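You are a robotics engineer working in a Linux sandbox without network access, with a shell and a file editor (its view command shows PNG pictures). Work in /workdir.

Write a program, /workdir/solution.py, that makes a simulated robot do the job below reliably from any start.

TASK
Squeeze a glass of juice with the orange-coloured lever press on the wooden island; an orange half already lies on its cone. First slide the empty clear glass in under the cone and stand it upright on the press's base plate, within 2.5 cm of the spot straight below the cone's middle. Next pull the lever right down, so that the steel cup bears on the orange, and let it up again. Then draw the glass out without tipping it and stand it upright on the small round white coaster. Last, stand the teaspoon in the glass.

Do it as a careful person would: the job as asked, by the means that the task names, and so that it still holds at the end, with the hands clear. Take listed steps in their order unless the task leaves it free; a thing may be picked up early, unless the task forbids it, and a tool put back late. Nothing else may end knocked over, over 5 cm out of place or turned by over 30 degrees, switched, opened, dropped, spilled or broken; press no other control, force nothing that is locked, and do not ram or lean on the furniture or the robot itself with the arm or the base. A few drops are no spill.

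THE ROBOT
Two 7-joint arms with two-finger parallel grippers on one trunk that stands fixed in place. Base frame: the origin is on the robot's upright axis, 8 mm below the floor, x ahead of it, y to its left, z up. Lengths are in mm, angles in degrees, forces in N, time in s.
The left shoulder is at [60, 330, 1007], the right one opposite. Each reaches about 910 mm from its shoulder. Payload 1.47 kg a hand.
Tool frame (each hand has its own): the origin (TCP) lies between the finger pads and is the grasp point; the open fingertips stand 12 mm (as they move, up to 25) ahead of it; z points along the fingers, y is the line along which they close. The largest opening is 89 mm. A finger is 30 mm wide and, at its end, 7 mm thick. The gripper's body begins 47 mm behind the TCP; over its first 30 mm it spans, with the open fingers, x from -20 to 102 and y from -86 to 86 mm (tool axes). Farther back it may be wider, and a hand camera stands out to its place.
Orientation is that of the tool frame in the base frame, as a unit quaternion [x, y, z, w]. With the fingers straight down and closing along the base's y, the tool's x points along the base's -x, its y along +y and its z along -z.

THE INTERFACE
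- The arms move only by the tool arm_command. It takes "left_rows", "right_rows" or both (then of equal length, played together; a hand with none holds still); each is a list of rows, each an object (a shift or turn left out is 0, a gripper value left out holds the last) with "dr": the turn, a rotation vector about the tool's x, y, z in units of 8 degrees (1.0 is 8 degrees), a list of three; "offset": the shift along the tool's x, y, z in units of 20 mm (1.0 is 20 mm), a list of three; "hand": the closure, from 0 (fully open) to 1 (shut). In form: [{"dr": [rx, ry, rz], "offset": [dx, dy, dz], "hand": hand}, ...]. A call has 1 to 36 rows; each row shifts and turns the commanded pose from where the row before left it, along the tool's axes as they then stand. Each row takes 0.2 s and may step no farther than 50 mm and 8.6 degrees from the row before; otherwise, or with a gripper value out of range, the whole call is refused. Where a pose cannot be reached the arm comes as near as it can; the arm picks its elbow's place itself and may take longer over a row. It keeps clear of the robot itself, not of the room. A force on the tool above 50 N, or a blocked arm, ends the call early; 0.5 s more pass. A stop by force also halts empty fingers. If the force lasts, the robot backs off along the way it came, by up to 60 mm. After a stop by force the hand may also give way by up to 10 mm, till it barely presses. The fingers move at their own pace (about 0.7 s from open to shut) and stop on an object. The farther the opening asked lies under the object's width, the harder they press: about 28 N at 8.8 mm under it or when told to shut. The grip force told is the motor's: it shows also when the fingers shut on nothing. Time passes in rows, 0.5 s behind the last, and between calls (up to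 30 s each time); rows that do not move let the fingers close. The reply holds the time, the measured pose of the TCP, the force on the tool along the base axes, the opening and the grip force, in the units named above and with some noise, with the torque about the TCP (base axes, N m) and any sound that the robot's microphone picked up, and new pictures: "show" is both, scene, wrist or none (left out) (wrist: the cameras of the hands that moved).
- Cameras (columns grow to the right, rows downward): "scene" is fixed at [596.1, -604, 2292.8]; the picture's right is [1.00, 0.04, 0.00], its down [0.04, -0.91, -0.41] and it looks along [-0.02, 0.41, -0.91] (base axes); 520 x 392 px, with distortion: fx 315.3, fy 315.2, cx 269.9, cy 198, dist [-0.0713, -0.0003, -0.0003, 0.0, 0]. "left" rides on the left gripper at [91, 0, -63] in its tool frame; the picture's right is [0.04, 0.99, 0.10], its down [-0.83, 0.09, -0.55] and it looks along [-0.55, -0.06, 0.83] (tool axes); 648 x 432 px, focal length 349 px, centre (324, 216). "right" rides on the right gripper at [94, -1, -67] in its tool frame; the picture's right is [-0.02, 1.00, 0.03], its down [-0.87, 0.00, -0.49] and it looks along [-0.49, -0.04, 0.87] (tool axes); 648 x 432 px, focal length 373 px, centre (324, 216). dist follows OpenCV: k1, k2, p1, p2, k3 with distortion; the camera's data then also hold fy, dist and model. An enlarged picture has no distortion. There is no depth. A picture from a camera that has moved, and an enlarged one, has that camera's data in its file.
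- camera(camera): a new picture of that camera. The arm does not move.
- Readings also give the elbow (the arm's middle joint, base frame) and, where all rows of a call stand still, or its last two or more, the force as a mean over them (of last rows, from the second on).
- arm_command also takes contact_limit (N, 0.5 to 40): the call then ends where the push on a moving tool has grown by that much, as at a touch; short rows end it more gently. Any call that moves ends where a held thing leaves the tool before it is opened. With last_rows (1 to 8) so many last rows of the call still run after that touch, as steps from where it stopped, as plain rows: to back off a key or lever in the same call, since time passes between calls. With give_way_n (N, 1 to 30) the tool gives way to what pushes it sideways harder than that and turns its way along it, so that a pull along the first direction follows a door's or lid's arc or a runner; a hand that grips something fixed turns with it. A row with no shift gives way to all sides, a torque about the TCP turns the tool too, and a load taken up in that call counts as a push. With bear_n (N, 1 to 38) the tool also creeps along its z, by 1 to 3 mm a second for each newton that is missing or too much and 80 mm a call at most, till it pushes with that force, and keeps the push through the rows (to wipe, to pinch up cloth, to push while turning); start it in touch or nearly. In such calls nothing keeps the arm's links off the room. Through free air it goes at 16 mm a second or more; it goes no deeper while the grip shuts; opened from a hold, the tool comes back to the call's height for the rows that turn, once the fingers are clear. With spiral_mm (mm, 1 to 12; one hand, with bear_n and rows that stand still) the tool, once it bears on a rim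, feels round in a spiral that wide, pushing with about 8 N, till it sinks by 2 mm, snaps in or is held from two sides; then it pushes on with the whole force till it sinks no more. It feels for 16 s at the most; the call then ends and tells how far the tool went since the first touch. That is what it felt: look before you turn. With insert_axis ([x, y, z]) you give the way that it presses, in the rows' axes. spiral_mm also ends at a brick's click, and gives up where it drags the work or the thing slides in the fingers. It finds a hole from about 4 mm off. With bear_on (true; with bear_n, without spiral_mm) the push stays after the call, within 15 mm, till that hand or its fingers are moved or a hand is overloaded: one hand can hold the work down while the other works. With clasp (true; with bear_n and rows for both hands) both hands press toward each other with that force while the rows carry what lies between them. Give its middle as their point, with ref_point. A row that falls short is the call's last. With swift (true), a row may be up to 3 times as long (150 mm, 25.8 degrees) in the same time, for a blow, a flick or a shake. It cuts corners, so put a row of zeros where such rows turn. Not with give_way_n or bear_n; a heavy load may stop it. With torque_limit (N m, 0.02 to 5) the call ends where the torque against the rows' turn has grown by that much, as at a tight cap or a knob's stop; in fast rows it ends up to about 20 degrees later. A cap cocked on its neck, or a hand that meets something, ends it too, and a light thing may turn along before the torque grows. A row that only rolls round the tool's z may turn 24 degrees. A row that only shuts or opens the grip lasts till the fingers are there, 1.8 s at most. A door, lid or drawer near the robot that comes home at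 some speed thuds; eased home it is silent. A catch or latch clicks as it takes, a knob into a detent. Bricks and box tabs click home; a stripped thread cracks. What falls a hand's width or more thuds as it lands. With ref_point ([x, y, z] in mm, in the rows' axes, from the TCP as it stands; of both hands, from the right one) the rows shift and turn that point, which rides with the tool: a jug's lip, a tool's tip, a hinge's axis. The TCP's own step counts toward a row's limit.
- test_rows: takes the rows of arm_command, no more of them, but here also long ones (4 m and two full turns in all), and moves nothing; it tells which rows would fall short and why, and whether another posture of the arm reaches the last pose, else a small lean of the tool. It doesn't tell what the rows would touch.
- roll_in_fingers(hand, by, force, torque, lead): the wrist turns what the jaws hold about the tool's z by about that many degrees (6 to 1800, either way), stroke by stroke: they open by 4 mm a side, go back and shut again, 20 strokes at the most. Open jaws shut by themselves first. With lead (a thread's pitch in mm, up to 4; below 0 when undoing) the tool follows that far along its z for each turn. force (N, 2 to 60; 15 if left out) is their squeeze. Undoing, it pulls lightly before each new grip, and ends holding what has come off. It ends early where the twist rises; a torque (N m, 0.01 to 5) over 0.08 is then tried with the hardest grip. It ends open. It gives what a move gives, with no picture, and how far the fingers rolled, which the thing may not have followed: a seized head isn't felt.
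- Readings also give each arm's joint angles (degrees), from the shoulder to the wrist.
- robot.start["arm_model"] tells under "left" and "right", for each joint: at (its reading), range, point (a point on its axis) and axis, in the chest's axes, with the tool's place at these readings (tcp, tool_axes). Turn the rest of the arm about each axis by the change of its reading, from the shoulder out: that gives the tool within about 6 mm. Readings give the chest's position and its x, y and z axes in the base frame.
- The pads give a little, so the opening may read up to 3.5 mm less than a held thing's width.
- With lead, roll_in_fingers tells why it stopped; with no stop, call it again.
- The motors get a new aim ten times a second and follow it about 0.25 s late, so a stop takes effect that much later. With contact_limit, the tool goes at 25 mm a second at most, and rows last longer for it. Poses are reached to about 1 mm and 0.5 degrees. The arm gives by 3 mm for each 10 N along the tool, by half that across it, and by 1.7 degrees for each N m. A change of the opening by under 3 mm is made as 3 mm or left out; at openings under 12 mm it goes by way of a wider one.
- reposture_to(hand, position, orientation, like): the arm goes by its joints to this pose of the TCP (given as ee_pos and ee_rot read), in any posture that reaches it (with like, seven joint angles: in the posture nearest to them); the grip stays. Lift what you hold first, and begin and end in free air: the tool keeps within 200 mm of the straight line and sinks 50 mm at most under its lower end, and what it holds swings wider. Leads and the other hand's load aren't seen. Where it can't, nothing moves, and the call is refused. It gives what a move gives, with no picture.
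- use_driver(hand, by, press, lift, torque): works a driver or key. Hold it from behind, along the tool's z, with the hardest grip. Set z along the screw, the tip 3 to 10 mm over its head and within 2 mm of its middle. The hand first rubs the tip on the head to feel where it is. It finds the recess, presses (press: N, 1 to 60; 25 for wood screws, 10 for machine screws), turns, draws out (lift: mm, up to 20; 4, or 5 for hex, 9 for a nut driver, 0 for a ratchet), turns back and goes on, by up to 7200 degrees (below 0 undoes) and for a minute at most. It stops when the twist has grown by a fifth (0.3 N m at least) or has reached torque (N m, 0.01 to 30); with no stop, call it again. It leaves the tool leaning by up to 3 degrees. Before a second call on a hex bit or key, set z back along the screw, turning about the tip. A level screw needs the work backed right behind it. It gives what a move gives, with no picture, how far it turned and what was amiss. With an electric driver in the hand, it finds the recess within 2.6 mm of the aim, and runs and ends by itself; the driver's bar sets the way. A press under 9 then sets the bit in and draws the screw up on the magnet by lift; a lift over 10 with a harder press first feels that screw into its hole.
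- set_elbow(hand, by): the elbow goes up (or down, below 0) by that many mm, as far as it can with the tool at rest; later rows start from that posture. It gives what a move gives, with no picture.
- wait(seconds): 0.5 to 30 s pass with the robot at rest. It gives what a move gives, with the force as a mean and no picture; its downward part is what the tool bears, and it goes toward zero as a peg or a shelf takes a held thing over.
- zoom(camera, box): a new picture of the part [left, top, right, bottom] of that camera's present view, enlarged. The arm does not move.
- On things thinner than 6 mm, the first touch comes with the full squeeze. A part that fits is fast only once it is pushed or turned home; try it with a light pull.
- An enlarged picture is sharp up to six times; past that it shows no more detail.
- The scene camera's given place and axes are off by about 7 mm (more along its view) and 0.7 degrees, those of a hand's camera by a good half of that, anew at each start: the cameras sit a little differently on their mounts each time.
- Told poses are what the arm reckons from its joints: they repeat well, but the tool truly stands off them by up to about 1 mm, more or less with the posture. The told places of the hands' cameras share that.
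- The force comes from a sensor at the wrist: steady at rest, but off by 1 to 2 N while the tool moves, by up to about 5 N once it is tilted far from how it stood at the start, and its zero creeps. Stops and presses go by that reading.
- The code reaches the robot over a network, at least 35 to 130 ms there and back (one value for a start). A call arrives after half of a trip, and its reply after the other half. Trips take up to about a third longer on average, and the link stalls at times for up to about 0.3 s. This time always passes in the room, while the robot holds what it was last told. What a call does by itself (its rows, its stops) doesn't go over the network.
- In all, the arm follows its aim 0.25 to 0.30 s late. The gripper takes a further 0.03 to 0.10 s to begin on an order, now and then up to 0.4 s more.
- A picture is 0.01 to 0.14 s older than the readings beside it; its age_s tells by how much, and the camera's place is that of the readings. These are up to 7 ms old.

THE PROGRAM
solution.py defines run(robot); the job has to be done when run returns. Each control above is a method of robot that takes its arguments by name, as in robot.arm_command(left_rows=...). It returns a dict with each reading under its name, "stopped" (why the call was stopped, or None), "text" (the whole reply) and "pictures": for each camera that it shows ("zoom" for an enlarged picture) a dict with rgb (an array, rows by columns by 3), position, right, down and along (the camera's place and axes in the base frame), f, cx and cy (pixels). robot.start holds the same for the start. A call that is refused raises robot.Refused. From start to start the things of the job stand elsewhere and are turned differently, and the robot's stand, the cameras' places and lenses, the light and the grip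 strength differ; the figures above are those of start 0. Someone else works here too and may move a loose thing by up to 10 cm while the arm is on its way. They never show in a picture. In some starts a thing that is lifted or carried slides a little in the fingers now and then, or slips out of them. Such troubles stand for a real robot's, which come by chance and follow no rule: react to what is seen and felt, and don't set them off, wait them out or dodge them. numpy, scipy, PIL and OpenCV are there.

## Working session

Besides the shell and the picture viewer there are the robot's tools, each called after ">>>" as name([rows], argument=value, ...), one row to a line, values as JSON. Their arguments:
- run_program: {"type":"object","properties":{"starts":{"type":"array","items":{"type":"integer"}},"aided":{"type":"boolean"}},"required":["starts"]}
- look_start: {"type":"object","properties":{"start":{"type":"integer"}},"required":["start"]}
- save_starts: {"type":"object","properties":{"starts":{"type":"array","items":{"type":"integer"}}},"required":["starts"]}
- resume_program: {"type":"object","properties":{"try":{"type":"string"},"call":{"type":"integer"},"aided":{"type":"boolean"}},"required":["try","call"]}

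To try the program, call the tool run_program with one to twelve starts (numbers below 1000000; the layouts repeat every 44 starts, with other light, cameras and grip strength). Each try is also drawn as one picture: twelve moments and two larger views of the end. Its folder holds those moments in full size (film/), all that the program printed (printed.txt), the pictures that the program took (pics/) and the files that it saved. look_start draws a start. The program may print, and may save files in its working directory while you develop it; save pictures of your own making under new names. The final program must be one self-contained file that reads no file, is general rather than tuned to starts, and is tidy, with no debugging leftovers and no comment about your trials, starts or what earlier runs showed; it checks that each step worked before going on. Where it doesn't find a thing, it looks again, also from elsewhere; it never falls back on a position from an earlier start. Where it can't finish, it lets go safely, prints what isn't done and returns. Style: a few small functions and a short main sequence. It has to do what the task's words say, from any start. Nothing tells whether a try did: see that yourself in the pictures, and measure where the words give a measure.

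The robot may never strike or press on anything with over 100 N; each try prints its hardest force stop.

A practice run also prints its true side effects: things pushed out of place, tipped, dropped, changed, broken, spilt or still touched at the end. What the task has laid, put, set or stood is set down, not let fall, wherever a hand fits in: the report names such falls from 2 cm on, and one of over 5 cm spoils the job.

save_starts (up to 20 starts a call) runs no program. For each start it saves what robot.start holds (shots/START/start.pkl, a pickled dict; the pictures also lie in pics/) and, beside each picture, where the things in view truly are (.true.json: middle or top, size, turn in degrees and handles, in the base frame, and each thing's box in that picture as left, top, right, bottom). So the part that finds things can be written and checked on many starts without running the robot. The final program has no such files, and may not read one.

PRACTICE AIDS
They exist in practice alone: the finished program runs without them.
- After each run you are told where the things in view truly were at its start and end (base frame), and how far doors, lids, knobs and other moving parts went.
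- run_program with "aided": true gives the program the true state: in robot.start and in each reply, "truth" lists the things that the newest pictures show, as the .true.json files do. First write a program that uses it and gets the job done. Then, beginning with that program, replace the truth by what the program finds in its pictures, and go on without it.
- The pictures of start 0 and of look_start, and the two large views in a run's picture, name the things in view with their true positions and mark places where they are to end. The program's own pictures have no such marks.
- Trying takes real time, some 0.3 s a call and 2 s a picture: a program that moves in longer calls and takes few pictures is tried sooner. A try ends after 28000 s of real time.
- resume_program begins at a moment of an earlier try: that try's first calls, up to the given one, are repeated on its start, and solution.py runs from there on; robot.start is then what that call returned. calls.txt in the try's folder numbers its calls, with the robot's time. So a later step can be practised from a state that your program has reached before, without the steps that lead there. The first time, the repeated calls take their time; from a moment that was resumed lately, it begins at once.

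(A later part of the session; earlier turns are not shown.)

>>> run_program(starts=[173,175,137,148,170,147,159,150,161,143,146,155])

```text
start 173: the program ran to its end; ended at 400 s after 290 calls; force stops 0; side effects: none; picture: runs/036_start173/film.png
truly, at the start (base frame, mm): juice glass middle [746.0, 453.0, 949.0], turned 109.0 degrees; citrus press cup stand top [503.0, 680.0, 925.0], turned -172.0 degrees; citrus press lever middle [523.0, 770.0, 1420.0], turned to -0.0 degrees (shut 0.0, open 85.0); coaster middle [808.0, 228.0, 910.0], turned -86.0 degrees; teaspoon middle [792.0, 380.0, 910.0], turned -131.0 degrees; juice glass top [746.0, 453.0, 915.0], turned 109.0 degrees; citrus press cup middle [502.0, 686.0, 1200.0], slid to 0.0 (shut 0.0, open 78.0); orange half middle [503.0, 680.0, 1097.0], turned 118.0 degrees
truly, at the end (base frame, mm): juice glass middle [809.0, 230.0, 955.0], turned 69.0 degrees; citrus press cup stand top [503.0, 680.0, 925.0], turned -172.0 degrees; citrus press lever middle [523.0, 770.0, 1420.0], turned to -0.0 degrees (shut 0.0, open 85.0); coaster middle [808.0, 228.0, 910.0], turned -86.0 degrees; teaspoon middle [798.0, 217.0, 977.0], turned 47.0 degrees; juice glass top [809.0, 230.0, 921.0], turned 69.0 degrees
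truly, parts that move: citrus press lever turns from 0 (shut) to 85 (open) degrees: -0 at the start, -0 to 85 on the way, -0 at the end; citrus press cup slides from 0 (shut) to 78 (open) mm: 0 at the start, 0 to 77 on the way, 0 at the end; cutlery drawer slides from 0 (shut) to 360 (open) mm: 0 at the start, 0 to 0 on the way, 0 at the end; spice drawer slides from 0 (shut) to 360 (open) mm: 0 at the start, 0 to 0 on the way, 0 at the end; kitchen scale tare button slides from 0 (shut) to 2 (open) mm: -0 at the start, -0 to -0 on the way, -0 at the end; utensil drawer slides from 0 (shut) to 360 (open) mm: 0 at the start, 0 to 0 on the way, 0 at the end; baking drawer slides from 0 (shut) to 360 (open) mm: 0 at the start, 0 to 0 on the way, 0 at the end
The job is done.

start 175: the program ran to its end; ended at 402 s after 279 calls; force stops 0; side effects: none; picture: runs/036_start175/film.png
truly, at the start (base frame, mm): juice glass middle [645.0, 198.0, 938.0], turned -22.0 degrees; citrus press cup stand top [549.0, 419.0, 912.0], turned 150.0 degrees; citrus press lever middle [620.0, 478.0, 1408.0], turned to -0.0 degrees (shut 0.0, open 85.0); coaster middle [533.0, -172.0, 897.0], turned -103.0 degrees; teaspoon middle [513.0, -62.0, 897.0], turned 175.0 degrees; juice glass top [645.0, 198.0, 903.0], turned -22.0 degrees; citrus press cup middle [552.0, 425.0, 1187.0], slid to 0.0 (shut 0.0, open 78.0); orange half middle [549.0, 419.0, 1084.0], turned 80.0 degrees; citrus press middle [559.0, 437.0, 1081.0], turned -30.0 degrees
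truly, at the end (base frame, mm): juice glass middle [536.0, -175.0, 943.0], turned -65.0 degrees; citrus press cup stand top [548.0, 419.0, 912.0], turned 150.0 degrees; citrus press lever middle [620.0, 478.0, 1408.0], turned to -0.0 degrees (shut 0.0, open 85.0); coaster middle [533.0, -172.0, 897.0], turned -103.0 degrees; teaspoon middle [547.0, -193.0, 967.0], turned 124.0 degrees; juice glass top [536.0, -175.0, 908.0], turned -65.0 degrees
truly, parts that move: citrus press lever turns from 0 (shut) to 85 (open) degrees: -0 at the start, -0 to 85 on the way, -0 at the end; citrus press cup slides from 0 (shut) to 78 (open) mm: 0 at the start, 0 to 77 on the way, 0 at the end; cutlery drawer slides from 0 (shut) to 360 (open) mm: 0 at the start, 0 to 0 on the way, 0 at the end; utensil drawer slides from 0 (shut) to 360 (open) mm: 39.2 at the start, 39.2 to 39.2 on the way, 39.2 at the end; kitchen scale tare button slides from 0 (shut) to 2 (open) mm: -0 at the start, -0 to -0 on the way, -0 at the end; wrap drawer slides from 0 (shut) to 360 (open) mm: 0 at the start, 0 to 0 on the way, 0 at the end; spice drawer slides from 0 (shut) to 360 (open) mm: 0 at the start, 0 to 0 on the way, 0 at the end
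The job is done.

start 137: the program ran to its end; ended at 754 s after 525 calls; force stops 0; side effects: none; picture: runs/036_start137/film.png
truly, at the start (base frame, mm): juice glass middle [373.0, -460.0, 942.0], turned -131.0 degrees; citrus press cup stand top [650.0, -248.0, 918.0], turned 108.0 degrees; citrus press lever middle [743.0, -252.0, 1414.0], turned to -0.0 degrees (shut 0.0, open 85.0); coaster middle [306.0, -579.0, 903.0], turned -129.0 degrees; teaspoon middle [383.0, -719.0, 903.0], turned -4.0 degrees; juice glass top [373.0, -460.0, 909.0], turned -131.0 degrees; citrus press cup middle [656.0, -246.0, 1193.0], slid to 0.0 (shut 0.0, open 78.0); orange half middle [650.0, -248.0, 1090.0], turned 38.0 degrees; rice beaker middle [544.0, -559.0, 951.0], turned 67.0 degrees; citrus press middle [669.0, -242.0, 1088.0], turned -72.0 degrees
truly, at the end (base frame, mm): juice glass middle [299.0, -577.0, 948.0], turned -104.0 degrees; citrus press cup stand top [650.0, -248.0, 918.0], turned 108.0 degrees; citrus press lever middle [743.0, -252.0, 1414.0], turned to -0.0 degrees (shut 0.0, open 85.0); coaster middle [306.0, -579.0, 903.0], turned -129.0 degrees; teaspoon middle [311.0, -560.0, 973.0], turned -121.0 degrees; juice glass top [299.0, -577.0, 915.0], turned -104.0 degrees
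truly, parts that move: citrus press lever turns from 0 (shut) to 85 (open) degrees: -0 at the start, -0 to 85 on the way, -0 at the end; citrus press cup slides from 0 (shut) to 78 (open) mm: 0 at the start, 0 to 77 on the way, 0 at the end; kitchen scale tare button slides from 0 (shut) to 2 (open) mm: -0 at the start, -0 to -0 on the way, -0 at the end; spice drawer slides from 0 (shut) to 360 (open) mm: 0 at the start, 0 to 0 on the way, 0 at the end; utensil drawer slides from 0 (shut) to 360 (open) mm: 66.3 at the start, 66.3 to 66.3 on the way, 66.3 at the end; wrap drawer slides from 0 (shut) to 360 (open) mm: 0 at the start, 0 to 0 on the way, 0 at the end; cutlery drawer slides from 0 (shut) to 360 (open) mm: 0 at the start, 0 to 0 on the way, 0 at the end
Trouble: the left arm stopped: stopped in row 2 (left hand): the force on the tool changed by as much as was asked; the commanded pose now lies on the row's line, as far along as the tool got
Trouble: the right arm stopped: stopped in row 6 (right hand): the held thing left the tool; the commanded pose is now the measured one
Trouble: the right arm stopped: stopped in row 7 (right hand): the held thing left the tool; the commanded pose is now the measured one
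Trouble: the spoon is not where it was
The job is done.

start 148: the program ran to its end; ended at 412 s after 285 calls; force stops 0; side effects: none; picture: runs/036_start148/film.png
truly, at the start (base frame, mm): juice glass middle [521.0, -99.0, 945.0], turned -112.0 degrees; citrus press cup stand top [669.0, 132.0, 920.0], turned 156.0 degrees; citrus press lever middle [733.0, 199.0, 1416.0], turned to -0.0 degrees (shut 0.0, open 85.0); coaster middle [565.0, -262.0, 905.0], turned 34.0 degrees; teaspoon middle [651.0, -392.0, 905.0], turned 157.0 degrees; juice glass top [521.0, -99.0, 911.0], turned -112.0 degrees; citrus press cup middle [671.0, 138.0, 1195.0], slid to 0.0 (shut 0.0, open 78.0); orange half middle [669.0, 132.0, 1092.0], turned 86.0 degrees
truly, at the end (base frame, mm): juice glass middle [566.0, -259.0, 951.0], turned -124.0 degrees; citrus press cup stand top [669.0, 132.0, 920.0], turned 156.0 degrees; citrus press lever middle [733.0, 199.0, 1416.0], turned to -0.0 degrees (shut 0.0, open 85.0); coaster middle [565.0, -262.0, 905.0], turned 34.0 degrees; teaspoon middle [565.0, -248.0, 970.0], turned -86.0 degrees; juice glass top [566.0, -259.0, 917.0], turned -124.0 degrees
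truly, parts that move: citrus press lever turns from 0 (shut) to 85 (open) degrees: -0 at the start, -0 to 85 on the way, -0 at the end; citrus press cup slides from 0 (shut) to 78 (open) mm: 0 at the start, 0 to 77 on the way, 0 at the end; cutlery drawer slides from 0 (shut) to 360 (open) mm: 0 at the start, 0 to 0 on the way, 0 at the end; utensil drawer slides from 0 (shut) to 360 (open) mm: 0 at the start, 0 to 0 on the way, 0 at the end; wrap drawer slides from 0 (shut) to 360 (open) mm: 0 at the start, 0 to 0 on the way, 0 at the end; spice drawer slides from 0 (shut) to 360 (open) mm: 0 at the start, 0 to 0 on the way, 0 at the end; kitchen scale tare button slides from 0 (shut) to 2 (open) mm: -0 at the start, -0 to -0 on the way, -0 at the end
Trouble: the spoon is not where it was
The job is done.

start 170: the program ran to its end; ended at 414 s after 280 calls; force stops 0; side effects: none; picture: runs/036_start170/film.png
truly, at the start (base frame, mm): juice glass middle [816.0, 57.0, 941.0], turned 32.0 degrees; citrus press cup stand top [736.0, 270.0, 915.0], turned 149.0 degrees; citrus press lever middle [808.0, 328.0, 1410.0], turned to -0.0 degrees (shut 0.0, open 85.0); coaster middle [640.0, -10.0, 900.0], turned 133.0 degrees; teaspoon middle [721.0, -299.0, 900.0], turned -146.0 degrees; juice glass top [816.0, 57.0, 906.0], turned 32.0 degrees; citrus press cup middle [739.0, 275.0, 1190.0], slid to 0.0 (shut 0.0, open 78.0); orange half middle [736.0, 270.0, 1087.0], turned 79.0 degrees
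truly, at the end (base frame, mm): juice glass middle [643.0, -9.0, 947.0], turned 79.0 degrees; citrus press cup stand top [736.0, 270.0, 915.0], turned 149.0 degrees; citrus press lever middle [808.0, 328.0, 1410.0], turned to -0.0 degrees (shut 0.0, open 85.0); coaster middle [640.0, -10.0, 900.0], turned 133.0 degrees; teaspoon middle [634.0, -2.0, 966.0], turned -38.0 degrees; juice glass top [643.0, -9.0, 911.0], turned 79.0 degrees
truly, parts that move: citrus press lever turns from 0 (shut) to 85 (open) degrees: -0 at the start, -0 to 85 on the way, -0 at the end; citrus press cup slides from 0 (shut) to 78 (open) mm: 0 at the start, 0 to 77 on the way, 0 at the end; cutlery drawer slides from 0 (shut) to 360 (open) mm: 0 at the start, 0 to 0 on the way, 0 at the end; spice drawer slides from 0 (shut) to 360 (open) mm: 0 at the start, 0 to 0 on the way, 0 at the end; utensil drawer slides from 0 (shut) to 360 (open) mm: 47.9 at the start, 47.9 to 47.9 on the way, 47.9 at the end; kitchen scale tare button slides from 0 (shut) to 2 (open) mm: -0 at the start, -0 to -0 on the way, -0 at the end
Trouble: the left arm stopped: stopped in row 6 (left hand): the force on the tool changed by as much as was asked; the commanded pose now lies on the row's line, as far along as the tool got
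The job is done.

start 147: the program ran to its end; ended at 378 s after 199 calls; force stops 0; side effects: none; picture: runs/036_start147/film.png
truly, at the start (base frame, mm): juice glass middle [499.0, -665.0, 949.0], turned 47.0 degrees; citrus press cup stand top [652.0, -535.0, 923.0], turned 112.0 degrees; citrus press lever middle [745.0, -532.0, 1418.0], turned to -0.0 degrees (shut 0.0, open 85.0); coaster middle [220.0, -826.0, 907.0], turned 166.0 degrees; teaspoon middle [94.0, -900.0, 908.0], turned 144.0 degrees; juice glass top [499.0, -665.0, 913.0], turned 47.0 degrees; citrus press cup middle [658.0, -533.0, 1197.0], slid to 0.0 (shut 0.0, open 78.0); orange half middle [652.0, -535.0, 1095.0], turned 42.0 degrees
truly, at the end (base frame, mm): juice glass middle [689.0, -513.0, 967.0], turned 22.0 degrees; citrus press cup stand top [652.0, -535.0, 923.0], turned 112.0 degrees; citrus press lever middle [745.0, -532.0, 1418.0], turned to -0.0 degrees (shut 0.0, open 85.0); coaster middle [220.0, -826.0, 907.0], turned 166.0 degrees; teaspoon middle [94.0, -900.0, 908.0], turned 144.0 degrees; juice glass top [689.0, -513.0, 931.0], turned 22.0 degrees
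truly, parts that move: citrus press lever turns from 0 (shut) to 85 (open) degrees: -0 at the start, -0 to -0 on the way, -0 at the end; citrus press cup slides from 0 (shut) to 78 (open) mm: 0 at the start, 0 to 0 on the way, 0 at the end; cutlery drawer slides from 0 (shut) to 360 (open) mm: 0 at the start, 0 to 0 on the way, 0 at the end; spice drawer slides from 0 (shut) to 360 (open) mm: 0 at the start, 0 to 0 on the way, 0 at the end; baking drawer slides from 0 (shut) to 360 (open) mm: 71.4 at the start, 71.4 to 71.4 on the way, 71.4 at the end
Trouble: the right hand got no proper grip
Trouble: the right hand got no proper grip
Trouble: the right hand got no proper grip
Trouble: the right hand got no proper grip
Trouble: the right hand got no proper grip
Trouble: the right hand got no proper grip
Not done: squeezing the orange, measuring the coaster's place, standing the glass on the coaster, standing the spoon in the glass

start 159: the program ran to its end; ended at 539 s after 354 calls; force stops 1, the hardest at 50 N; side effects: none; picture: runs/036_start159/film.png
truly, at the start (base frame, mm): juice glass middle [719.0, 63.0, 939.0], turned -106.0 degrees; citrus press cup stand top [757.0, 414.0, 915.0], turned 179.0 degrees; citrus press lever middle [791.0, 500.0, 1411.0], turned to -0.0 degrees (shut 0.0, open 85.0); coaster middle [881.0, -99.0, 900.0], turned 74.0 degrees; teaspoon middle [849.0, 51.0, 900.0], turned 100.0 degrees; juice glass top [719.0, 63.0, 906.0], turned -106.0 degrees; citrus press cup middle [757.0, 420.0, 1190.0], slid to 0.0 (shut 0.0, open 78.0)
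truly, at the end (base frame, mm): juice glass middle [884.0, -99.0, 945.0], turned -118.0 degrees; citrus press cup stand top [757.0, 414.0, 915.0], turned 179.0 degrees; citrus press lever middle [791.0, 500.0, 1411.0], turned to -0.0 degrees (shut 0.0, open 85.0); coaster middle [881.0, -99.0, 900.0], turned 74.0 degrees; teaspoon middle [896.0, -96.0, 963.0], turned -163.0 degrees; juice glass top [884.0, -99.0, 911.0], turned -118.0 degrees
truly, parts that move: citrus press lever turns from 0 (shut) to 85 (open) degrees: -0 at the start, -0 to 85 on the way, -0 at the end; citrus press cup slides from 0 (shut) to 78 (open) mm: 0 at the start, 0 to 77 on the way, 0 at the end; spice drawer slides from 0 (shut) to 360 (open) mm: 0 at the start, 0 to 0 on the way, 0 at the end; utensil drawer slides from 0 (shut) to 360 (open) mm: 0 at the start, 0 to 0 on the way, 0 at the end; kitchen scale tare button slides from 0 (shut) to 2 (open) mm: -0 at the start, -0 to -0 on the way, -0 at the end; cutlery drawer slides from 0 (shut) to 360 (open) mm: 0 at the start, 0 to 0 on the way, 0 at the end; baking drawer slides from 0 (shut) to 360 (open) mm: 0 at the start, 0 to 0 on the way, 0 at the end
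Trouble: the left hand got no proper grip
The job is done.

start 150: the program ran to its end; ended at 427 s after 304 calls; force stops 0; side effects: none; picture: runs/036_start150/film.png
truly, at the start (base frame, mm): juice glass middle [731.0, -219.0, 944.0], turned 160.0 degrees; citrus press cup stand top [711.0, 215.0, 920.0], turned 140.0 degrees; citrus press lever middle [791.0, 261.0, 1415.0], turned to -0.0 degrees (shut 0.0, open 85.0); coaster middle [600.0, -392.0, 905.0], turned -46.0 degrees; teaspoon middle [780.0, -318.0, 905.0], turned -17.0 degrees; juice glass top [731.0, -219.0, 910.0], turned 160.0 degrees; citrus press cup middle [715.0, 219.0, 1195.0], slid to 0.0 (shut 0.0, open 78.0); orange half middle [711.0, 215.0, 1092.0], turned 70.0 degrees
truly, at the end (base frame, mm): juice glass middle [602.0, -390.0, 949.0], turned 149.0 degrees; citrus press cup stand top [711.0, 215.0, 920.0], turned 140.0 degrees; citrus press lever middle [791.0, 261.0, 1415.0], turned to -0.0 degrees (shut 0.0, open 85.0); coaster middle [600.0, -392.0, 905.0], turned -46.0 degrees; teaspoon middle [612.0, -373.0, 973.0], turned -121.0 degrees; juice glass top [602.0, -390.0, 916.0], turned 149.0 degrees
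truly, parts that move: citrus press lever turns from 0 (shut) to 85 (open) degrees: -0 at the start, -0 to 85 on the way, -0 at the end; citrus press cup slides from 0 (shut) to 78 (open) mm: 0 at the start, 0 to 77 on the way, 0 at the end; cutlery drawer slides from 0 (shut) to 360 (open) mm: 51.5 at the start, 51.5 to 51.5 on the way, 51.5 at the end; spice drawer slides from 0 (shut) to 360 (open) mm: 0 at the start, 0 to 0 on the way, 0 at the end; kitchen scale tare button slides from 0 (shut) to 2 (open) mm: -0 at the start, -0 to -0 on the way, -0 at the end; utensil drawer slides from 0 (shut) to 360 (open) mm: 0 at the start, 0 to 0 on the way, 0 at the end
Trouble: the right arm stopped: stopped in row 16 (right hand): the held thing left the tool; the commanded pose is now the measured one
The job is done.

start 161: the program ran to its end; ended at 439 s after 321 calls; force stops 0; side effects: none; picture: runs/036_start161/film.png
truly, at the start (base frame, mm): juice glass middle [633.0, -200.0, 946.0], turned 176.0 degrees; citrus press cup stand top [721.0, 185.0, 921.0], turned 166.0 degrees; citrus press lever middle [774.0, 261.0, 1417.0], turned to -0.0 degrees (shut 0.0, open 85.0); coaster middle [721.0, -397.0, 906.0], turned 28.0 degrees; teaspoon middle [835.0, -223.0, 906.0], turned 112.0 degrees; juice glass top [633.0, -200.0, 912.0], turned 176.0 degrees; citrus press cup middle [723.0, 191.0, 1196.0], slid to 0.0 (shut 0.0, open 78.0); orange half middle [721.0, 185.0, 1093.0], turned 96.0 degrees
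truly, at the end (base frame, mm): juice glass middle [721.0, -397.0, 951.0], turned 165.0 degrees; citrus press lever middle [774.0, 261.0, 1417.0], turned to -0.0 degrees (shut 0.0, open 85.0); coaster middle [721.0, -397.0, 906.0], turned 28.0 degrees; teaspoon middle [724.0, -416.0, 974.0], turned 108.0 degrees; juice glass top [721.0, -397.0, 917.0], turned 165.0 degrees
truly, parts that move: citrus press lever turns from 0 (shut) to 85 (open) degrees: -0 at the start, -0 to 85 on the way, -0 at the end; citrus press cup slides from 0 (shut) to 78 (open) mm: 0 at the start, 0 to 77 on the way, 0 at the end; cutlery drawer slides from 0 (shut) to 360 (open) mm: 65.1 at the start, 65.1 to 65.1 on the way, 65.1 at the end; spice drawer slides from 0 (shut) to 360 (open) mm: 0 at the start, 0 to 0 on the way, 0 at the end; baking drawer slides from 0 (shut) to 360 (open) mm: 0 at the start, 0 to 0 on the way, 0 at the end; utensil drawer slides from 0 (shut) to 360 (open) mm: 0 at the start, 0 to 0 on the way, 0 at the end; kitchen scale tare button slides from 0 (shut) to 2 (open) mm: -0 at the start, -0 to -0 on the way, -0 at the end
The job is done.

start 143: the program ran to its end; ended at 487 s after 358 calls; force stops 0; side effects: none; picture: runs/036_start143/film.png
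truly, at the start (base frame, mm): juice glass middle [618.0, -117.0, 942.0], turned -93.0 degrees; citrus press cup stand top [715.0, 293.0, 917.0], turned 143.0 degrees; citrus press lever middle [793.0, 343.0, 1413.0], turned to -0.0 degrees (shut 0.0, open 85.0); coaster middle [835.0, -227.0, 902.0], turned 42.0 degrees; teaspoon middle [633.0, -255.0, 902.0], turned -115.0 degrees; juice glass top [618.0, -117.0, 908.0], turned -93.0 degrees; citrus press cup middle [719.0, 298.0, 1192.0], slid to 0.0 (shut 0.0, open 78.0); orange half middle [715.0, 293.0, 1089.0], turned 73.0 degrees
truly, at the end (base frame, mm): juice glass middle [837.0, -227.0, 948.0], turned -100.0 degrees; citrus press lever middle [793.0, 343.0, 1413.0], turned to -0.0 degrees (shut 0.0, open 85.0); coaster middle [835.0, -227.0, 902.0], turned 42.0 degrees; teaspoon middle [852.0, -214.0, 970.0], turned -139.0 degrees; juice glass top [837.0, -227.0, 914.0], turned -100.0 degrees
truly, parts that move: citrus press lever turns from 0 (shut) to 85 (open) degrees: -0 at the start, -0 to 85 on the way, -0 at the end; citrus press cup slides from 0 (shut) to 78 (open) mm: 0 at the start, 0 to 77 on the way, 0 at the end; cutlery drawer slides from 0 (shut) to 360 (open) mm: 0 at the start, 0 to 0 on the way, 0 at the end; utensil drawer slides from 0 (shut) to 360 (open) mm: 0 at the start, 0 to 0 on the way, 0 at the end; spice drawer slides from 0 (shut) to 360 (open) mm: 0 at the start, 0 to 0 on the way, 0 at the end; kitchen scale tare button slides from 0 (shut) to 2 (open) mm: -0 at the start, -0 to -0 on the way, -0 at the end; baking drawer slides from 0 (shut) to 360 (open) mm: 0 at the start, 0 to 0 on the way, 0 at the end
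Trouble: the right arm stopped: stopped in row 2 (right hand): the held thing left the tool; the commanded pose is now the measured one
The job is done.

start 146: the program ran to its end; ended at 395 s after 272 calls; force stops 0; side effects: none; picture: runs/036_start146/film.png
truly, at the start (base frame, mm): juice glass middle [485.0, -616.0, 952.0], turned 89.0 degrees; citrus press cup stand top [691.0, -336.0, 925.0], turned 103.0 degrees; citrus press lever middle [782.0, -348.0, 1420.0], turned to -0.0 degrees (shut 0.0, open 85.0); coaster middle [409.0, -805.0, 910.0], turned -101.0 degrees; teaspoon middle [278.0, -581.0, 910.0], turned 15.0 degrees; juice glass top [485.0, -616.0, 916.0], turned 89.0 degrees; citrus press cup middle [697.0, -334.0, 1200.0], slid to 0.0 (shut 0.0, open 78.0); orange half middle [691.0, -336.0, 1097.0], turned 33.0 degrees
truly, at the end (base frame, mm): juice glass middle [413.0, -807.0, 957.0], turned 43.0 degrees; citrus press cup stand top [690.0, -336.0, 925.0], turned 103.0 degrees; citrus press lever middle [782.0, -348.0, 1420.0], turned to -0.0 degrees (shut 0.0, open 85.0); coaster middle [409.0, -805.0, 910.0], turned -101.0 degrees; teaspoon middle [410.0, -827.0, 980.0], turned 81.0 degrees
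truly, parts that move: citrus press lever turns from 0 (shut) to 85 (open) degrees: -0 at the start, -0 to 85 on the way, -0 at the end; citrus press cup slides from 0 (shut) to 78 (open) mm: 0 at the start, 0 to 77 on the way, 0 at the end; kitchen scale tare button slides from 0 (shut) to 2 (open) mm: -0 at the start, -0 to -0 on the way, -0 at the end; utensil drawer slides from 0 (shut) to 360 (open) mm: 44.3 at the start, 44.3 to 44.3 on the way, 44.3 at the end
The job is done.

start 155: the program ran to its end; ended at 520 s after 315 calls; force stops 0; side effects: none; picture: runs/036_start155/film.png
truly, at the start (base frame, mm): juice glass middle [420.0, -481.0, 940.0], turned -157.0 degrees; citrus press cup stand top [649.0, -306.0, 915.0], turned 103.0 degrees; citrus press lever middle [741.0, -318.0, 1411.0], turned to -0.0 degrees (shut 0.0, open 85.0); coaster middle [467.0, -823.0, 900.0], turned 86.0 degrees; teaspoon middle [251.0, -678.0, 900.0], turned -168.0 degrees; juice glass top [420.0, -481.0, 906.0], turned -157.0 degrees; citrus press cup middle [655.0, -305.0, 1190.0], slid to 0.0 (shut 0.0, open 78.0); orange half middle [649.0, -306.0, 1087.0], turned 33.0 degrees; citrus press middle [669.0, -302.0, 1085.0], turned -77.0 degrees
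truly, at the end (base frame, mm): juice glass middle [470.0, -823.0, 945.0], turned 156.0 degrees; citrus press cup stand top [649.0, -306.0, 915.0], turned 103.0 degrees; citrus press lever middle [741.0, -318.0, 1411.0], turned to -0.0 degrees (shut 0.0, open 85.0); coaster middle [467.0, -823.0, 900.0], turned 86.0 degrees; teaspoon middle [472.0, -810.0, 970.0], turned -96.0 degrees; juice glass top [470.0, -823.0, 912.0], turned 156.0 degrees
truly, parts that move: citrus press lever turns from 0 (shut) to 85 (open) degrees: -0 at the start, -0 to 85 on the way, -0 at the end; citrus press cup slides from 0 (shut) to 78 (open) mm: 0 at the start, 0 to 77 on the way, 0 at the end; utensil drawer slides from 0 (shut) to 360 (open) mm: 0 at the start, 0 to 0 on the way, 0 at the end; kitchen scale tare button slides from 0 (shut) to 2 (open) mm: -0 at the start, -0 to -0 on the way, -0 at the end; spice drawer slides from 0 (shut) to 360 (open) mm: 0 at the start, 0 to 0 on the way, 0 at the end; mixer whisk turns from 0 (shut) to 180 (open) degrees: -0 at the start, -0 to -0 on the way, -0 at the end
The job is done.
```

```bash
cd /workdir && ls dev runs | head -150 && wc -l dev/p_*.py
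```

```text
dev:
base.py
data.py
e1.py
e2.py
e2b.py
e2c.py
e3.py
e4.py
e5.py
e6.py
e7.py
ed.py
kin.py
kin0.py
meas.py
offline.py
p_arm.py
p_cell.py
p_dev.py
p_geom.py
p_head.py
p_job.py
p_motion.py
p_pic.py
p_plan.py
p_see.py
seatdata.py
t_edge.py
t_edge2.py
t_finger.py
t_juice.py
t_near.py
t_press.py
t_rim.py
t_seat.py
t_spoonhand.py
t_tiles.py
truth.py

runs:
003_start0
004_start0
005_start0
006_start0
007_start0
008_start0
009_start0
010_start1
010_start10
010_start14
010_start15
010_start19
010_start21
010_start23
010_start27
010_start30
010_start4
010_start5
010_start9
011_start0
011_start1
011_start4
012_start0
012_start1
012_start4
013_start0
013_start2
013_start5
014_start3
014_start6
014_start7
014_start8
015_start10
015_start11
015_start12
015_start13
015_start8
015_start9
016_start11
017_start12
017_start14
017_start15
017_start16
017_start17
017_start18
017_start19
017_start20
018_start15
018_start21
018_start22
018_start23
018_start27
018_start29
019_start0
019_start1
019_start15
019_start2
019_start24
019_start25
019_start26
019_start28
019_start3
019_start30
019_start31
019_start4
021_start49
024_start44
024_start48
024_start49
024_start56
024_start58
024_start59
024_start62
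024_start63
024_start67
024_start92
024_start93
024_start94
025_start49
026_start45
026_start46
026_start47
026_start50
026_start93
027_start100
027_start102
027_start103
027_start107
027_start51
027_start52
027_start53
027_start54
027_start55
027_start57
027_start60
027_start61
028_start111
028_start64
028_start65
028_start66
028_start68
028_start69
028_start70
028_start71
028_start72
028_start73
028_start74
028_start75
029_start32
  156 dev/p_arm.py
  275 dev/p_cell.py
   14 dev/p_dev.py
  101 dev/p_geom.py
   57 dev/p_head.py
  342 dev/p_job.py
  136 dev/p_motion.py
   88 dev/p_pic.py
  185 dev/p_plan.py
  269 dev/p_see.py
 1623 total
```

```bash
cd /workdir && cat dev/p_job.py
```

```text
# ---------------------------------------------------------------- the job

def calibrate_hand_cameras(cell):
    for arm in cell.arms:
        first, picture = Picture.of(cell.robot.start["pictures"][arm.name]), cell.hand_picture(arm)
        error, contrast = camera_error(replace(picture, rgb=np.maximum(first.rgb, picture.rgb)), arm.pose)
        note("camera", arm.name, error, "%.2f" % contrast)  #DEV
        if contrast > 0.15:
            arm.camera_error += error


def look_at_blind_spot(cell):
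    """See with a hand's camera what stands where the scene camera can't see the table."""
    picture, on_wood = cell.go_and_look(cell.blind_spot, 430.0), cell.open_table(cell.blind_spot, 450, 20.0, 15)
    cell.second_looks.append(cell.judge(picture, on_wood) if picture else np.full(cell.clutter.shape, OUTSIDE))
    if picture: draw_map(cell, cell.second_looks[-1], cell.second_looks[-1] == TAKEN, picture)  #DEV


def touch_table(cell):
    """Find the table's height with the fingertips."""
    calibrate_hand_cameras(cell)
    shoulder = cell.shoulder_near(cell.coaster)
    wish = shoulder + max(400, 80 - cell.depth(shoulder)) * cell.edge[:3, 0]
    move = begin(cell, map(touch_motion, cell.free_spots(wish, 110, 3) + cell.free_spots(wish, 60)), "touch the table")
    arm = move.arm
    arm.open_to(PINCH_OPENING)
    touched = arm.move(move.pose("near"), step=5, contact_limit=4) or arm.lower(60)
    height = arm.pose[2, 3] - FINGER_TIP
    note("table", height, arm.force)  #DEV
    move.go("above")
    if not touched or abs(height - USUAL_TABLE_HEIGHT) > 20:
        cell.not_table.append(arm.pose[:3, 3])
        raise Trouble("the fingers don't find the table")
    cell.press[2, 3] = cell.glass[2] = cell.table = height
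    cell.measured.add("table")


def measure(cell, kind, near, heading=None):
    """Measure a thing's place with a hand's camera, and correct the scene camera round there by it."""
    afar = cell.from_scene(kind, near, heading=heading)
    close = cell.from_hand(kind, near, heading=heading)
    if not close:
        raise Trouble(f"the hand's camera doesn't see the {kind.name}")
    again = afar and cell.from_scene(kind, afar.place, heading=heading, trust=1.5)
    if again and apart(again.place, afar.place) > 5:
        raise Trouble(f"the {kind.name} has been moved")
    if again:
        cell.scene_errors[kind.name] = close.place, cell.scene_error(near) + close.place - afar.place
        note("measured", kind.name, close.place, "scene error", cell.scene_errors[kind.name][1])  #DEV
    cell.measured.add(kind.name)
    return close


def measure_press(cell):
    cell.place_press(measure(cell, PRESS, cell.press[:3, 3], heading_of(cell.press[:3, 0])))
    note("press", cell.press[:3, 3], heading_of(cell.press[:3, 0]).round(1))  #DEV


def measure_coaster(cell):
    cell.coaster = measure(cell, COASTER, at_height(cell.coaster, cell.table)).place + COASTER.top


def see_glass(cell, arm):
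    """Find the glass anew with a hand's camera or from the scene; returns how far off it was."""
    picture, before = cell.hand_picture(arm), cell.glass
    found = best_sighting(picture, GLASS, before, MOVED, trust=2.0)
    if found and cell.ground(found.place)[2] != before[2]:
        found = best_sighting(picture, GLASS, cell.ground(found.place), 60.0)
    found = found or cell.from_scene(GLASS, before)
    cell.glass = cell.ground(found.place) if found else None
    if not found:
        raise Trouble("the glass is not where it was")
    return apart(cell.glass, before)


def see_spoon(cell, arm):
    """Find the spoon anew with a hand's camera or from the scene; returns how far off it was."""
    picture, before = cell.hand_picture(arm), cell.spoon
    in_view = max(picture.shows(placed(before, SPOON.outline)).mean(), 0.4)
    found = (best_sighting(picture, SPOON, before[:3, 3], MOVED, heading_of(before[:3, 0]), trust=2.5 / in_view)
             or cell.from_scene(SPOON, before[:3, 3]))
    if not found:
        raise Trouble("the spoon is not where it was")
    cell.place_spoon(found)
    return SPOON.shift(before, cell.spoon)


def close_in(move, see, *legs):
    """Go up to a thing by these legs, looking after each, until it is just where the hand expects it."""
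    def stays(leg):
        move.adjust(leg)
        move.arm.open_to(move.legs[leg][1].get("opening", OPEN))
        move.go(leg, step=20)
        return see(move.cell, move.arm) < 6

    see(move.cell, move.arm)
    if not any(all(map(stays, legs)) for _ in range(4)):
        raise Trouble("the thing to take doesn't stay in its place")


def carrying_way(move, watch_goal):
    """The poses, a few centimetres apart, that take the lifted glass to its goal, which is watched on the way."""
    for leg in ("out", "via", "entry", "entry", "over"):
        if leg == "entry":
            watch_goal()
            move.adjust(leg, settled=1)
        yield from between(move.arm.aim, move.pose(leg), 30.0, 12.0)
        note("  ", leg, move.arm.pose[:3, 3], "w", move.arm.opening, "F", move.arm.force)  #DEV


def reach_level_ground(move):
    """Take the held glass to the nearest place on its way where it can stand squarely."""
    arm, legs = move.arm, [move.pose(leg) for leg in ("lifted", "out", "via", "entry", "over")]
    way = [arm.aim] + [pose for a, b in zip(legs, legs[1:]) for pose in between(a, b, 5.0, 2.0)]
    level = [pose for pose in way if move.cell.is_level(shifted(pose, GRIP_AHEAD)[:3, 3])]
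    nearest = min(level + [legs[0], legs[-1]], key=lambda pose: apart(pose[:3, 3], arm.aim[:3, 3]))
    note("   level", apart(nearest[:3, 3], arm.aim[:3, 3]))  #DEV
    if nearest is not arm.aim:
        arm.move(shifted(arm.aim, up=6), shifted(nearest, up=6), step=5, swing=2, contact_limit=8)


def carry_glass(cell, goal, watch_goal):
    """Carry the glass to goal(); where no arm reaches both places, put it down between the arms.

    A glass that slides in the fingers or meets something is stood down on the way, to be taken anew.
    """
    def looks_low():
        return hangs_low(cell.hand_picture(arm), arm.pose, arm.opening)

    between_arms = [lambda spot=spot: spot for spot in cell.free_spots(cell.edge[:3, 3] + 130 * cell.edge[:3, 0], 60)]
    move = begin(cell, [glass_motion(cell, place) for place in [goal] + between_arms], "carry the glass")
    arm = move.arm
    close_in(move, see_glass, "near", "close")
    move.go("take", step=12)
    try:
        arm.grip(*GLASS_WIDTHS)
        looked_right = not looks_low()
        move.go("lifted", step=8)
        for pose in carrying_way(move, watch_goal):
            arm.go(pose, step=5, swing=2, contact_limit=4)
            if not arm.holds(*GLASS_WIDTHS) or looked_right and looks_low():
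                raise Trouble("the glass has slid in the fingers")
    except Trouble:
        if arm.holds(*GLASS_WIDTHS):
            reach_level_ground(move)
        raise
    finally:
        set_glass_down(cell, arm)


def set_glass_down(cell, arm):
    """Lower the glass until it stands, let go, draw back and see where it is."""
    cell.glass = cell.ground(shifted(arm.pose, GRIP_AHEAD)[:3, 3])
    if arm.holds(*GLASS_WIDTHS):
        arm.lower(arm.pose[2, 3] - cell.glass[2] - GRIP_HEIGHT + 15)
        note("   down", bool(arm.readings["stopped"]), arm.pose[2, 3] - cell.glass[2] - GRIP_HEIGHT, arm.force)  #DEV
    arm.open_to(OPEN)
    arm.move(shifted(arm.aim, -75, 3), shifted(arm.aim, -130, 60), step=20)
    if "truth" in cell.robot.start: note("TRUE", cell.robot.camera(camera=arm.name).get("truth"))  #DEV
    see_glass(cell, arm)


def put_glass_under_cone(cell):
    carry_glass(cell, lambda: cell.spot, cell.watch_press)


def put_glass_on_coaster(cell):
    carry_glass(cell, lambda: cell.coaster, cell.watch_coaster)


def lever_arc(move, *angles):
    """The hand's poses on the lever when that is pulled by these angles."""
    return [move.cell.press @ lever_frame(angle) @ lever_hold(move.choice, angle)[0] for angle in angles]


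def pulled(move):
    """The angle by which the hand has pulled the lever."""
    _, y, z = placed(np.linalg.inv(move.cell.press @ lever_frame(0)), [move.arm.pose[:3, 3]])[0]
    return np.degrees(np.arctan2(-y, z))


def bear_down(move):
    """Push the lever on in small steps until it resists hard; returns whether it got right down under load."""
    arm, push, down = move.arm, 0.0, False
    arm.rest()
    idle, angle = arm.force, LEVER_FREE + 2
    while push < LEVER_PUSH and angle < LEVER_TRAVEL + 16:
        angle += 1.5 if push < 22 else 0.6
        stop = arm.move(*lever_arc(move, angle), step=3)
        arm.rest()
        push = (arm.force - idle) @ (move.cell.press @ lever_frame(angle))[:3, 1]
        down |= pulled(move) > LEVER_TRAVEL - 4 and push > 10
        note("   lever", angle, "%.1f" % pulled(move), "push %.1f" % push, arm.force - idle, arm.opening)  #DEV
        if stop or norm(arm.force) > LEVER_PUSH + 5 or pulled(move) > LEVER_TRAVEL + 1:
            break
    arm.rest(1.5)
    return down


def squeeze(cell):
    """Pull the lever right down on the orange and lead it up again."""
    move = begin(cell, [lever_motion(cell)], "work the lever")
    arm = move.arm
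    cell.watch_press()
    move.adjust("standoff")
    move.go("standoff", "take", step=15)
    try:
        arm.grip(*LEVER_WIDTHS)
        arm.go(*lever_arc(move, *np.linspace(0, LEVER_FREE, 18)), step=15, swing=5)
        cell.squeezed = bear_down(move)
    finally:
        arm.move(*lever_arc(move, *np.linspace(max(pulled(move), 0), 0, 22)), step=15, swing=5)
        note("   up", pulled(move), arm.force)  #DEV
        arm.open_to(OPEN)
        move.go("clear", step=20)
    if not cell.squeezed:
        cell.measured.discard("press")
        raise Trouble("the lever didn't go right down")


def pinch_spoon(move):
    """Feel the table on both sides of the spoon's handle and pinch the handle just above it."""
    arm, opening = move.arm, move.legs["take"][1]["opening"]
    close_in(move, see_spoon, "near")
    low = shifted(move.pose("take"), shortfall(opening))
    arm.go(shifted(low, up=9), step=5, contact_limit=3)
    arm.lower(17)
    note("   touch", arm.pose[2, 3] - low[2, 3], arm.force)  #DEV
    arm.go(shifted(arm.aim, -shortfall(opening), 0.8))
    arm.grip(*SPOON_WIDTHS)
    move.trail.clear()


def lay_spoon_down(move, leg):
    """Lay the spoon, if it is still held, where this leg has it, and lift the hand off the table."""
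    arm = move.arm
    if arm.holds(*SPOON_WIDTHS):
        arm.move(*move.trail[:0:-1], shifted(move.pose(leg), up=12), step=15, swing=5)
        arm.lower(15)
    arm.open_to(PINCH_OPENING)
    if arm.pose[2, 3] < move.cell.table + 90:
        arm.move(shifted(arm.aim, up=20), shifted(arm.aim, -40, 50), step=20)


def fetch_spoon(cell):
    """Lay the spoon in the open, well within reach of the arm nearer to the glass, or else of the one nearer to it."""
    middle = cell.spoon[:3, 3]
    wishes = [s + (middle - s) * 480 / apart(middle, s) for s in map(cell.shoulder_near, (cell.glass, middle))]
    spots = [spot for wish in wishes for room in (105, 55) for spot in cell.free_spots(wish, room, 3)]
    motions = [fetch_motion(cell, spot, opening) for spot in spots for opening in (60.0, PINCH_OPENING)]
    move = begin(cell, motions, "reach the spoon")
    try:
        pinch_spoon(move)
        move.go("raised", "via", "over", step=12)
    except Trouble:
        lay_spoon_down(move, "take")
        raise
    move.trail.clear()
    lay_spoon_down(move, "leave")
    cell.spoon = move.pose("leave") @ np.linalg.inv(move.pose("take")) @ cell.spoon


def bring_spoon(cell, move):
    """Bring the held spoon over the glass and lower it until it stands on the glass's floor."""
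    arm = move.arm
    move.go("raised", step=15, swing=5)
    for leg in ("via", "over"):
        move.go(leg, step=15, swing=5)
        found = cell.from_scene(GLASS, cell.glass)
        if found and apart(found.place, cell.glass) > 12:
            raise Trouble("the glass has been moved")
    move.trail.append(arm.aim)
    stands = arm.lower(117) and arm.pose[2, 3] < move.pose("leave")[2, 3] + 40
    note("   in", stands, arm.pose[2, 3] - move.pose("leave")[2, 3], arm.force, arm.opening)  #DEV
    if not stands or not arm.holds(*SPOON_WIDTHS):
        raise Trouble("the spoon didn't reach the glass's floor")


def put_spoon_in_glass(cell):
    move = plan(cell, spoon_motion(cell))
    if not move:
        return fetch_spoon(cell)
    move.arm.go(*move.way, step=48)
    try:
        pinch_spoon(move)
        cell.spoon_taken = True
        bring_spoon(cell, move)
    except Trouble:
        lay_spoon_down(move, "take")
        raise
    move.arm.open_to(30)
    cell.spoon_in_glass = True
    move.go("back", "clear", step=15)


def remaining(cell):
    """The steps that are still to do, each with the words for it."""
    def glass_at(place):
        return cell.glass is not None and apart(cell.glass, place) < 17

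    if "table" not in cell.measured:
        if cell.blind_spot is not None and len(cell.second_looks) < 3:
            yield look_at_blind_spot, "looking round the table"
        yield touch_table, "feeling the table's height"
    if not cell.squeezed:
        if "press" not in cell.measured:
            yield measure_press, "measuring the press's place"
        if cell.press is None or not glass_at(cell.spot):
            yield put_glass_under_cone, "standing the glass under the cone"
        yield squeeze, "squeezing the orange"
    if "coaster" not in cell.measured:
        yield measure_coaster, "measuring the coaster's place"
    if not cell.squeezed or not glass_at(cell.coaster):
        yield put_glass_on_coaster, "standing the glass on the coaster"
    if not cell.spoon_in_glass:
        yield put_spoon_in_glass, "standing the spoon in the glass"


def run(robot):
    cell, troubles = Cell(robot), []
    for _ in range(ATTEMPTS):
        try:
            cell.survey()
            step, _ = next(remaining(cell), (None, None))
            if step is None:
                print("The job is done.")
                return
            if _N[0] > 26: break  #DEV
            note("STEP", step.__name__, robot.wait(seconds=0.5)["time_s"])  #DEV
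            step(cell)
            troubles.clear()
        except (Trouble, robot.Refused) as trouble:
            print("Trouble:", trouble)
            note("TROUBLE", trouble)  #DEV
            troubles.append(str(trouble))
            if len(troubles) > 7 or "nowhere" in troubles[-1]: break  #DEV
            if troubles.count(troubles[-1]) > RETRIES:
                break
    cell.park()
    print("Not done:", ", ".join(words for _, words in remaining(cell)))
```

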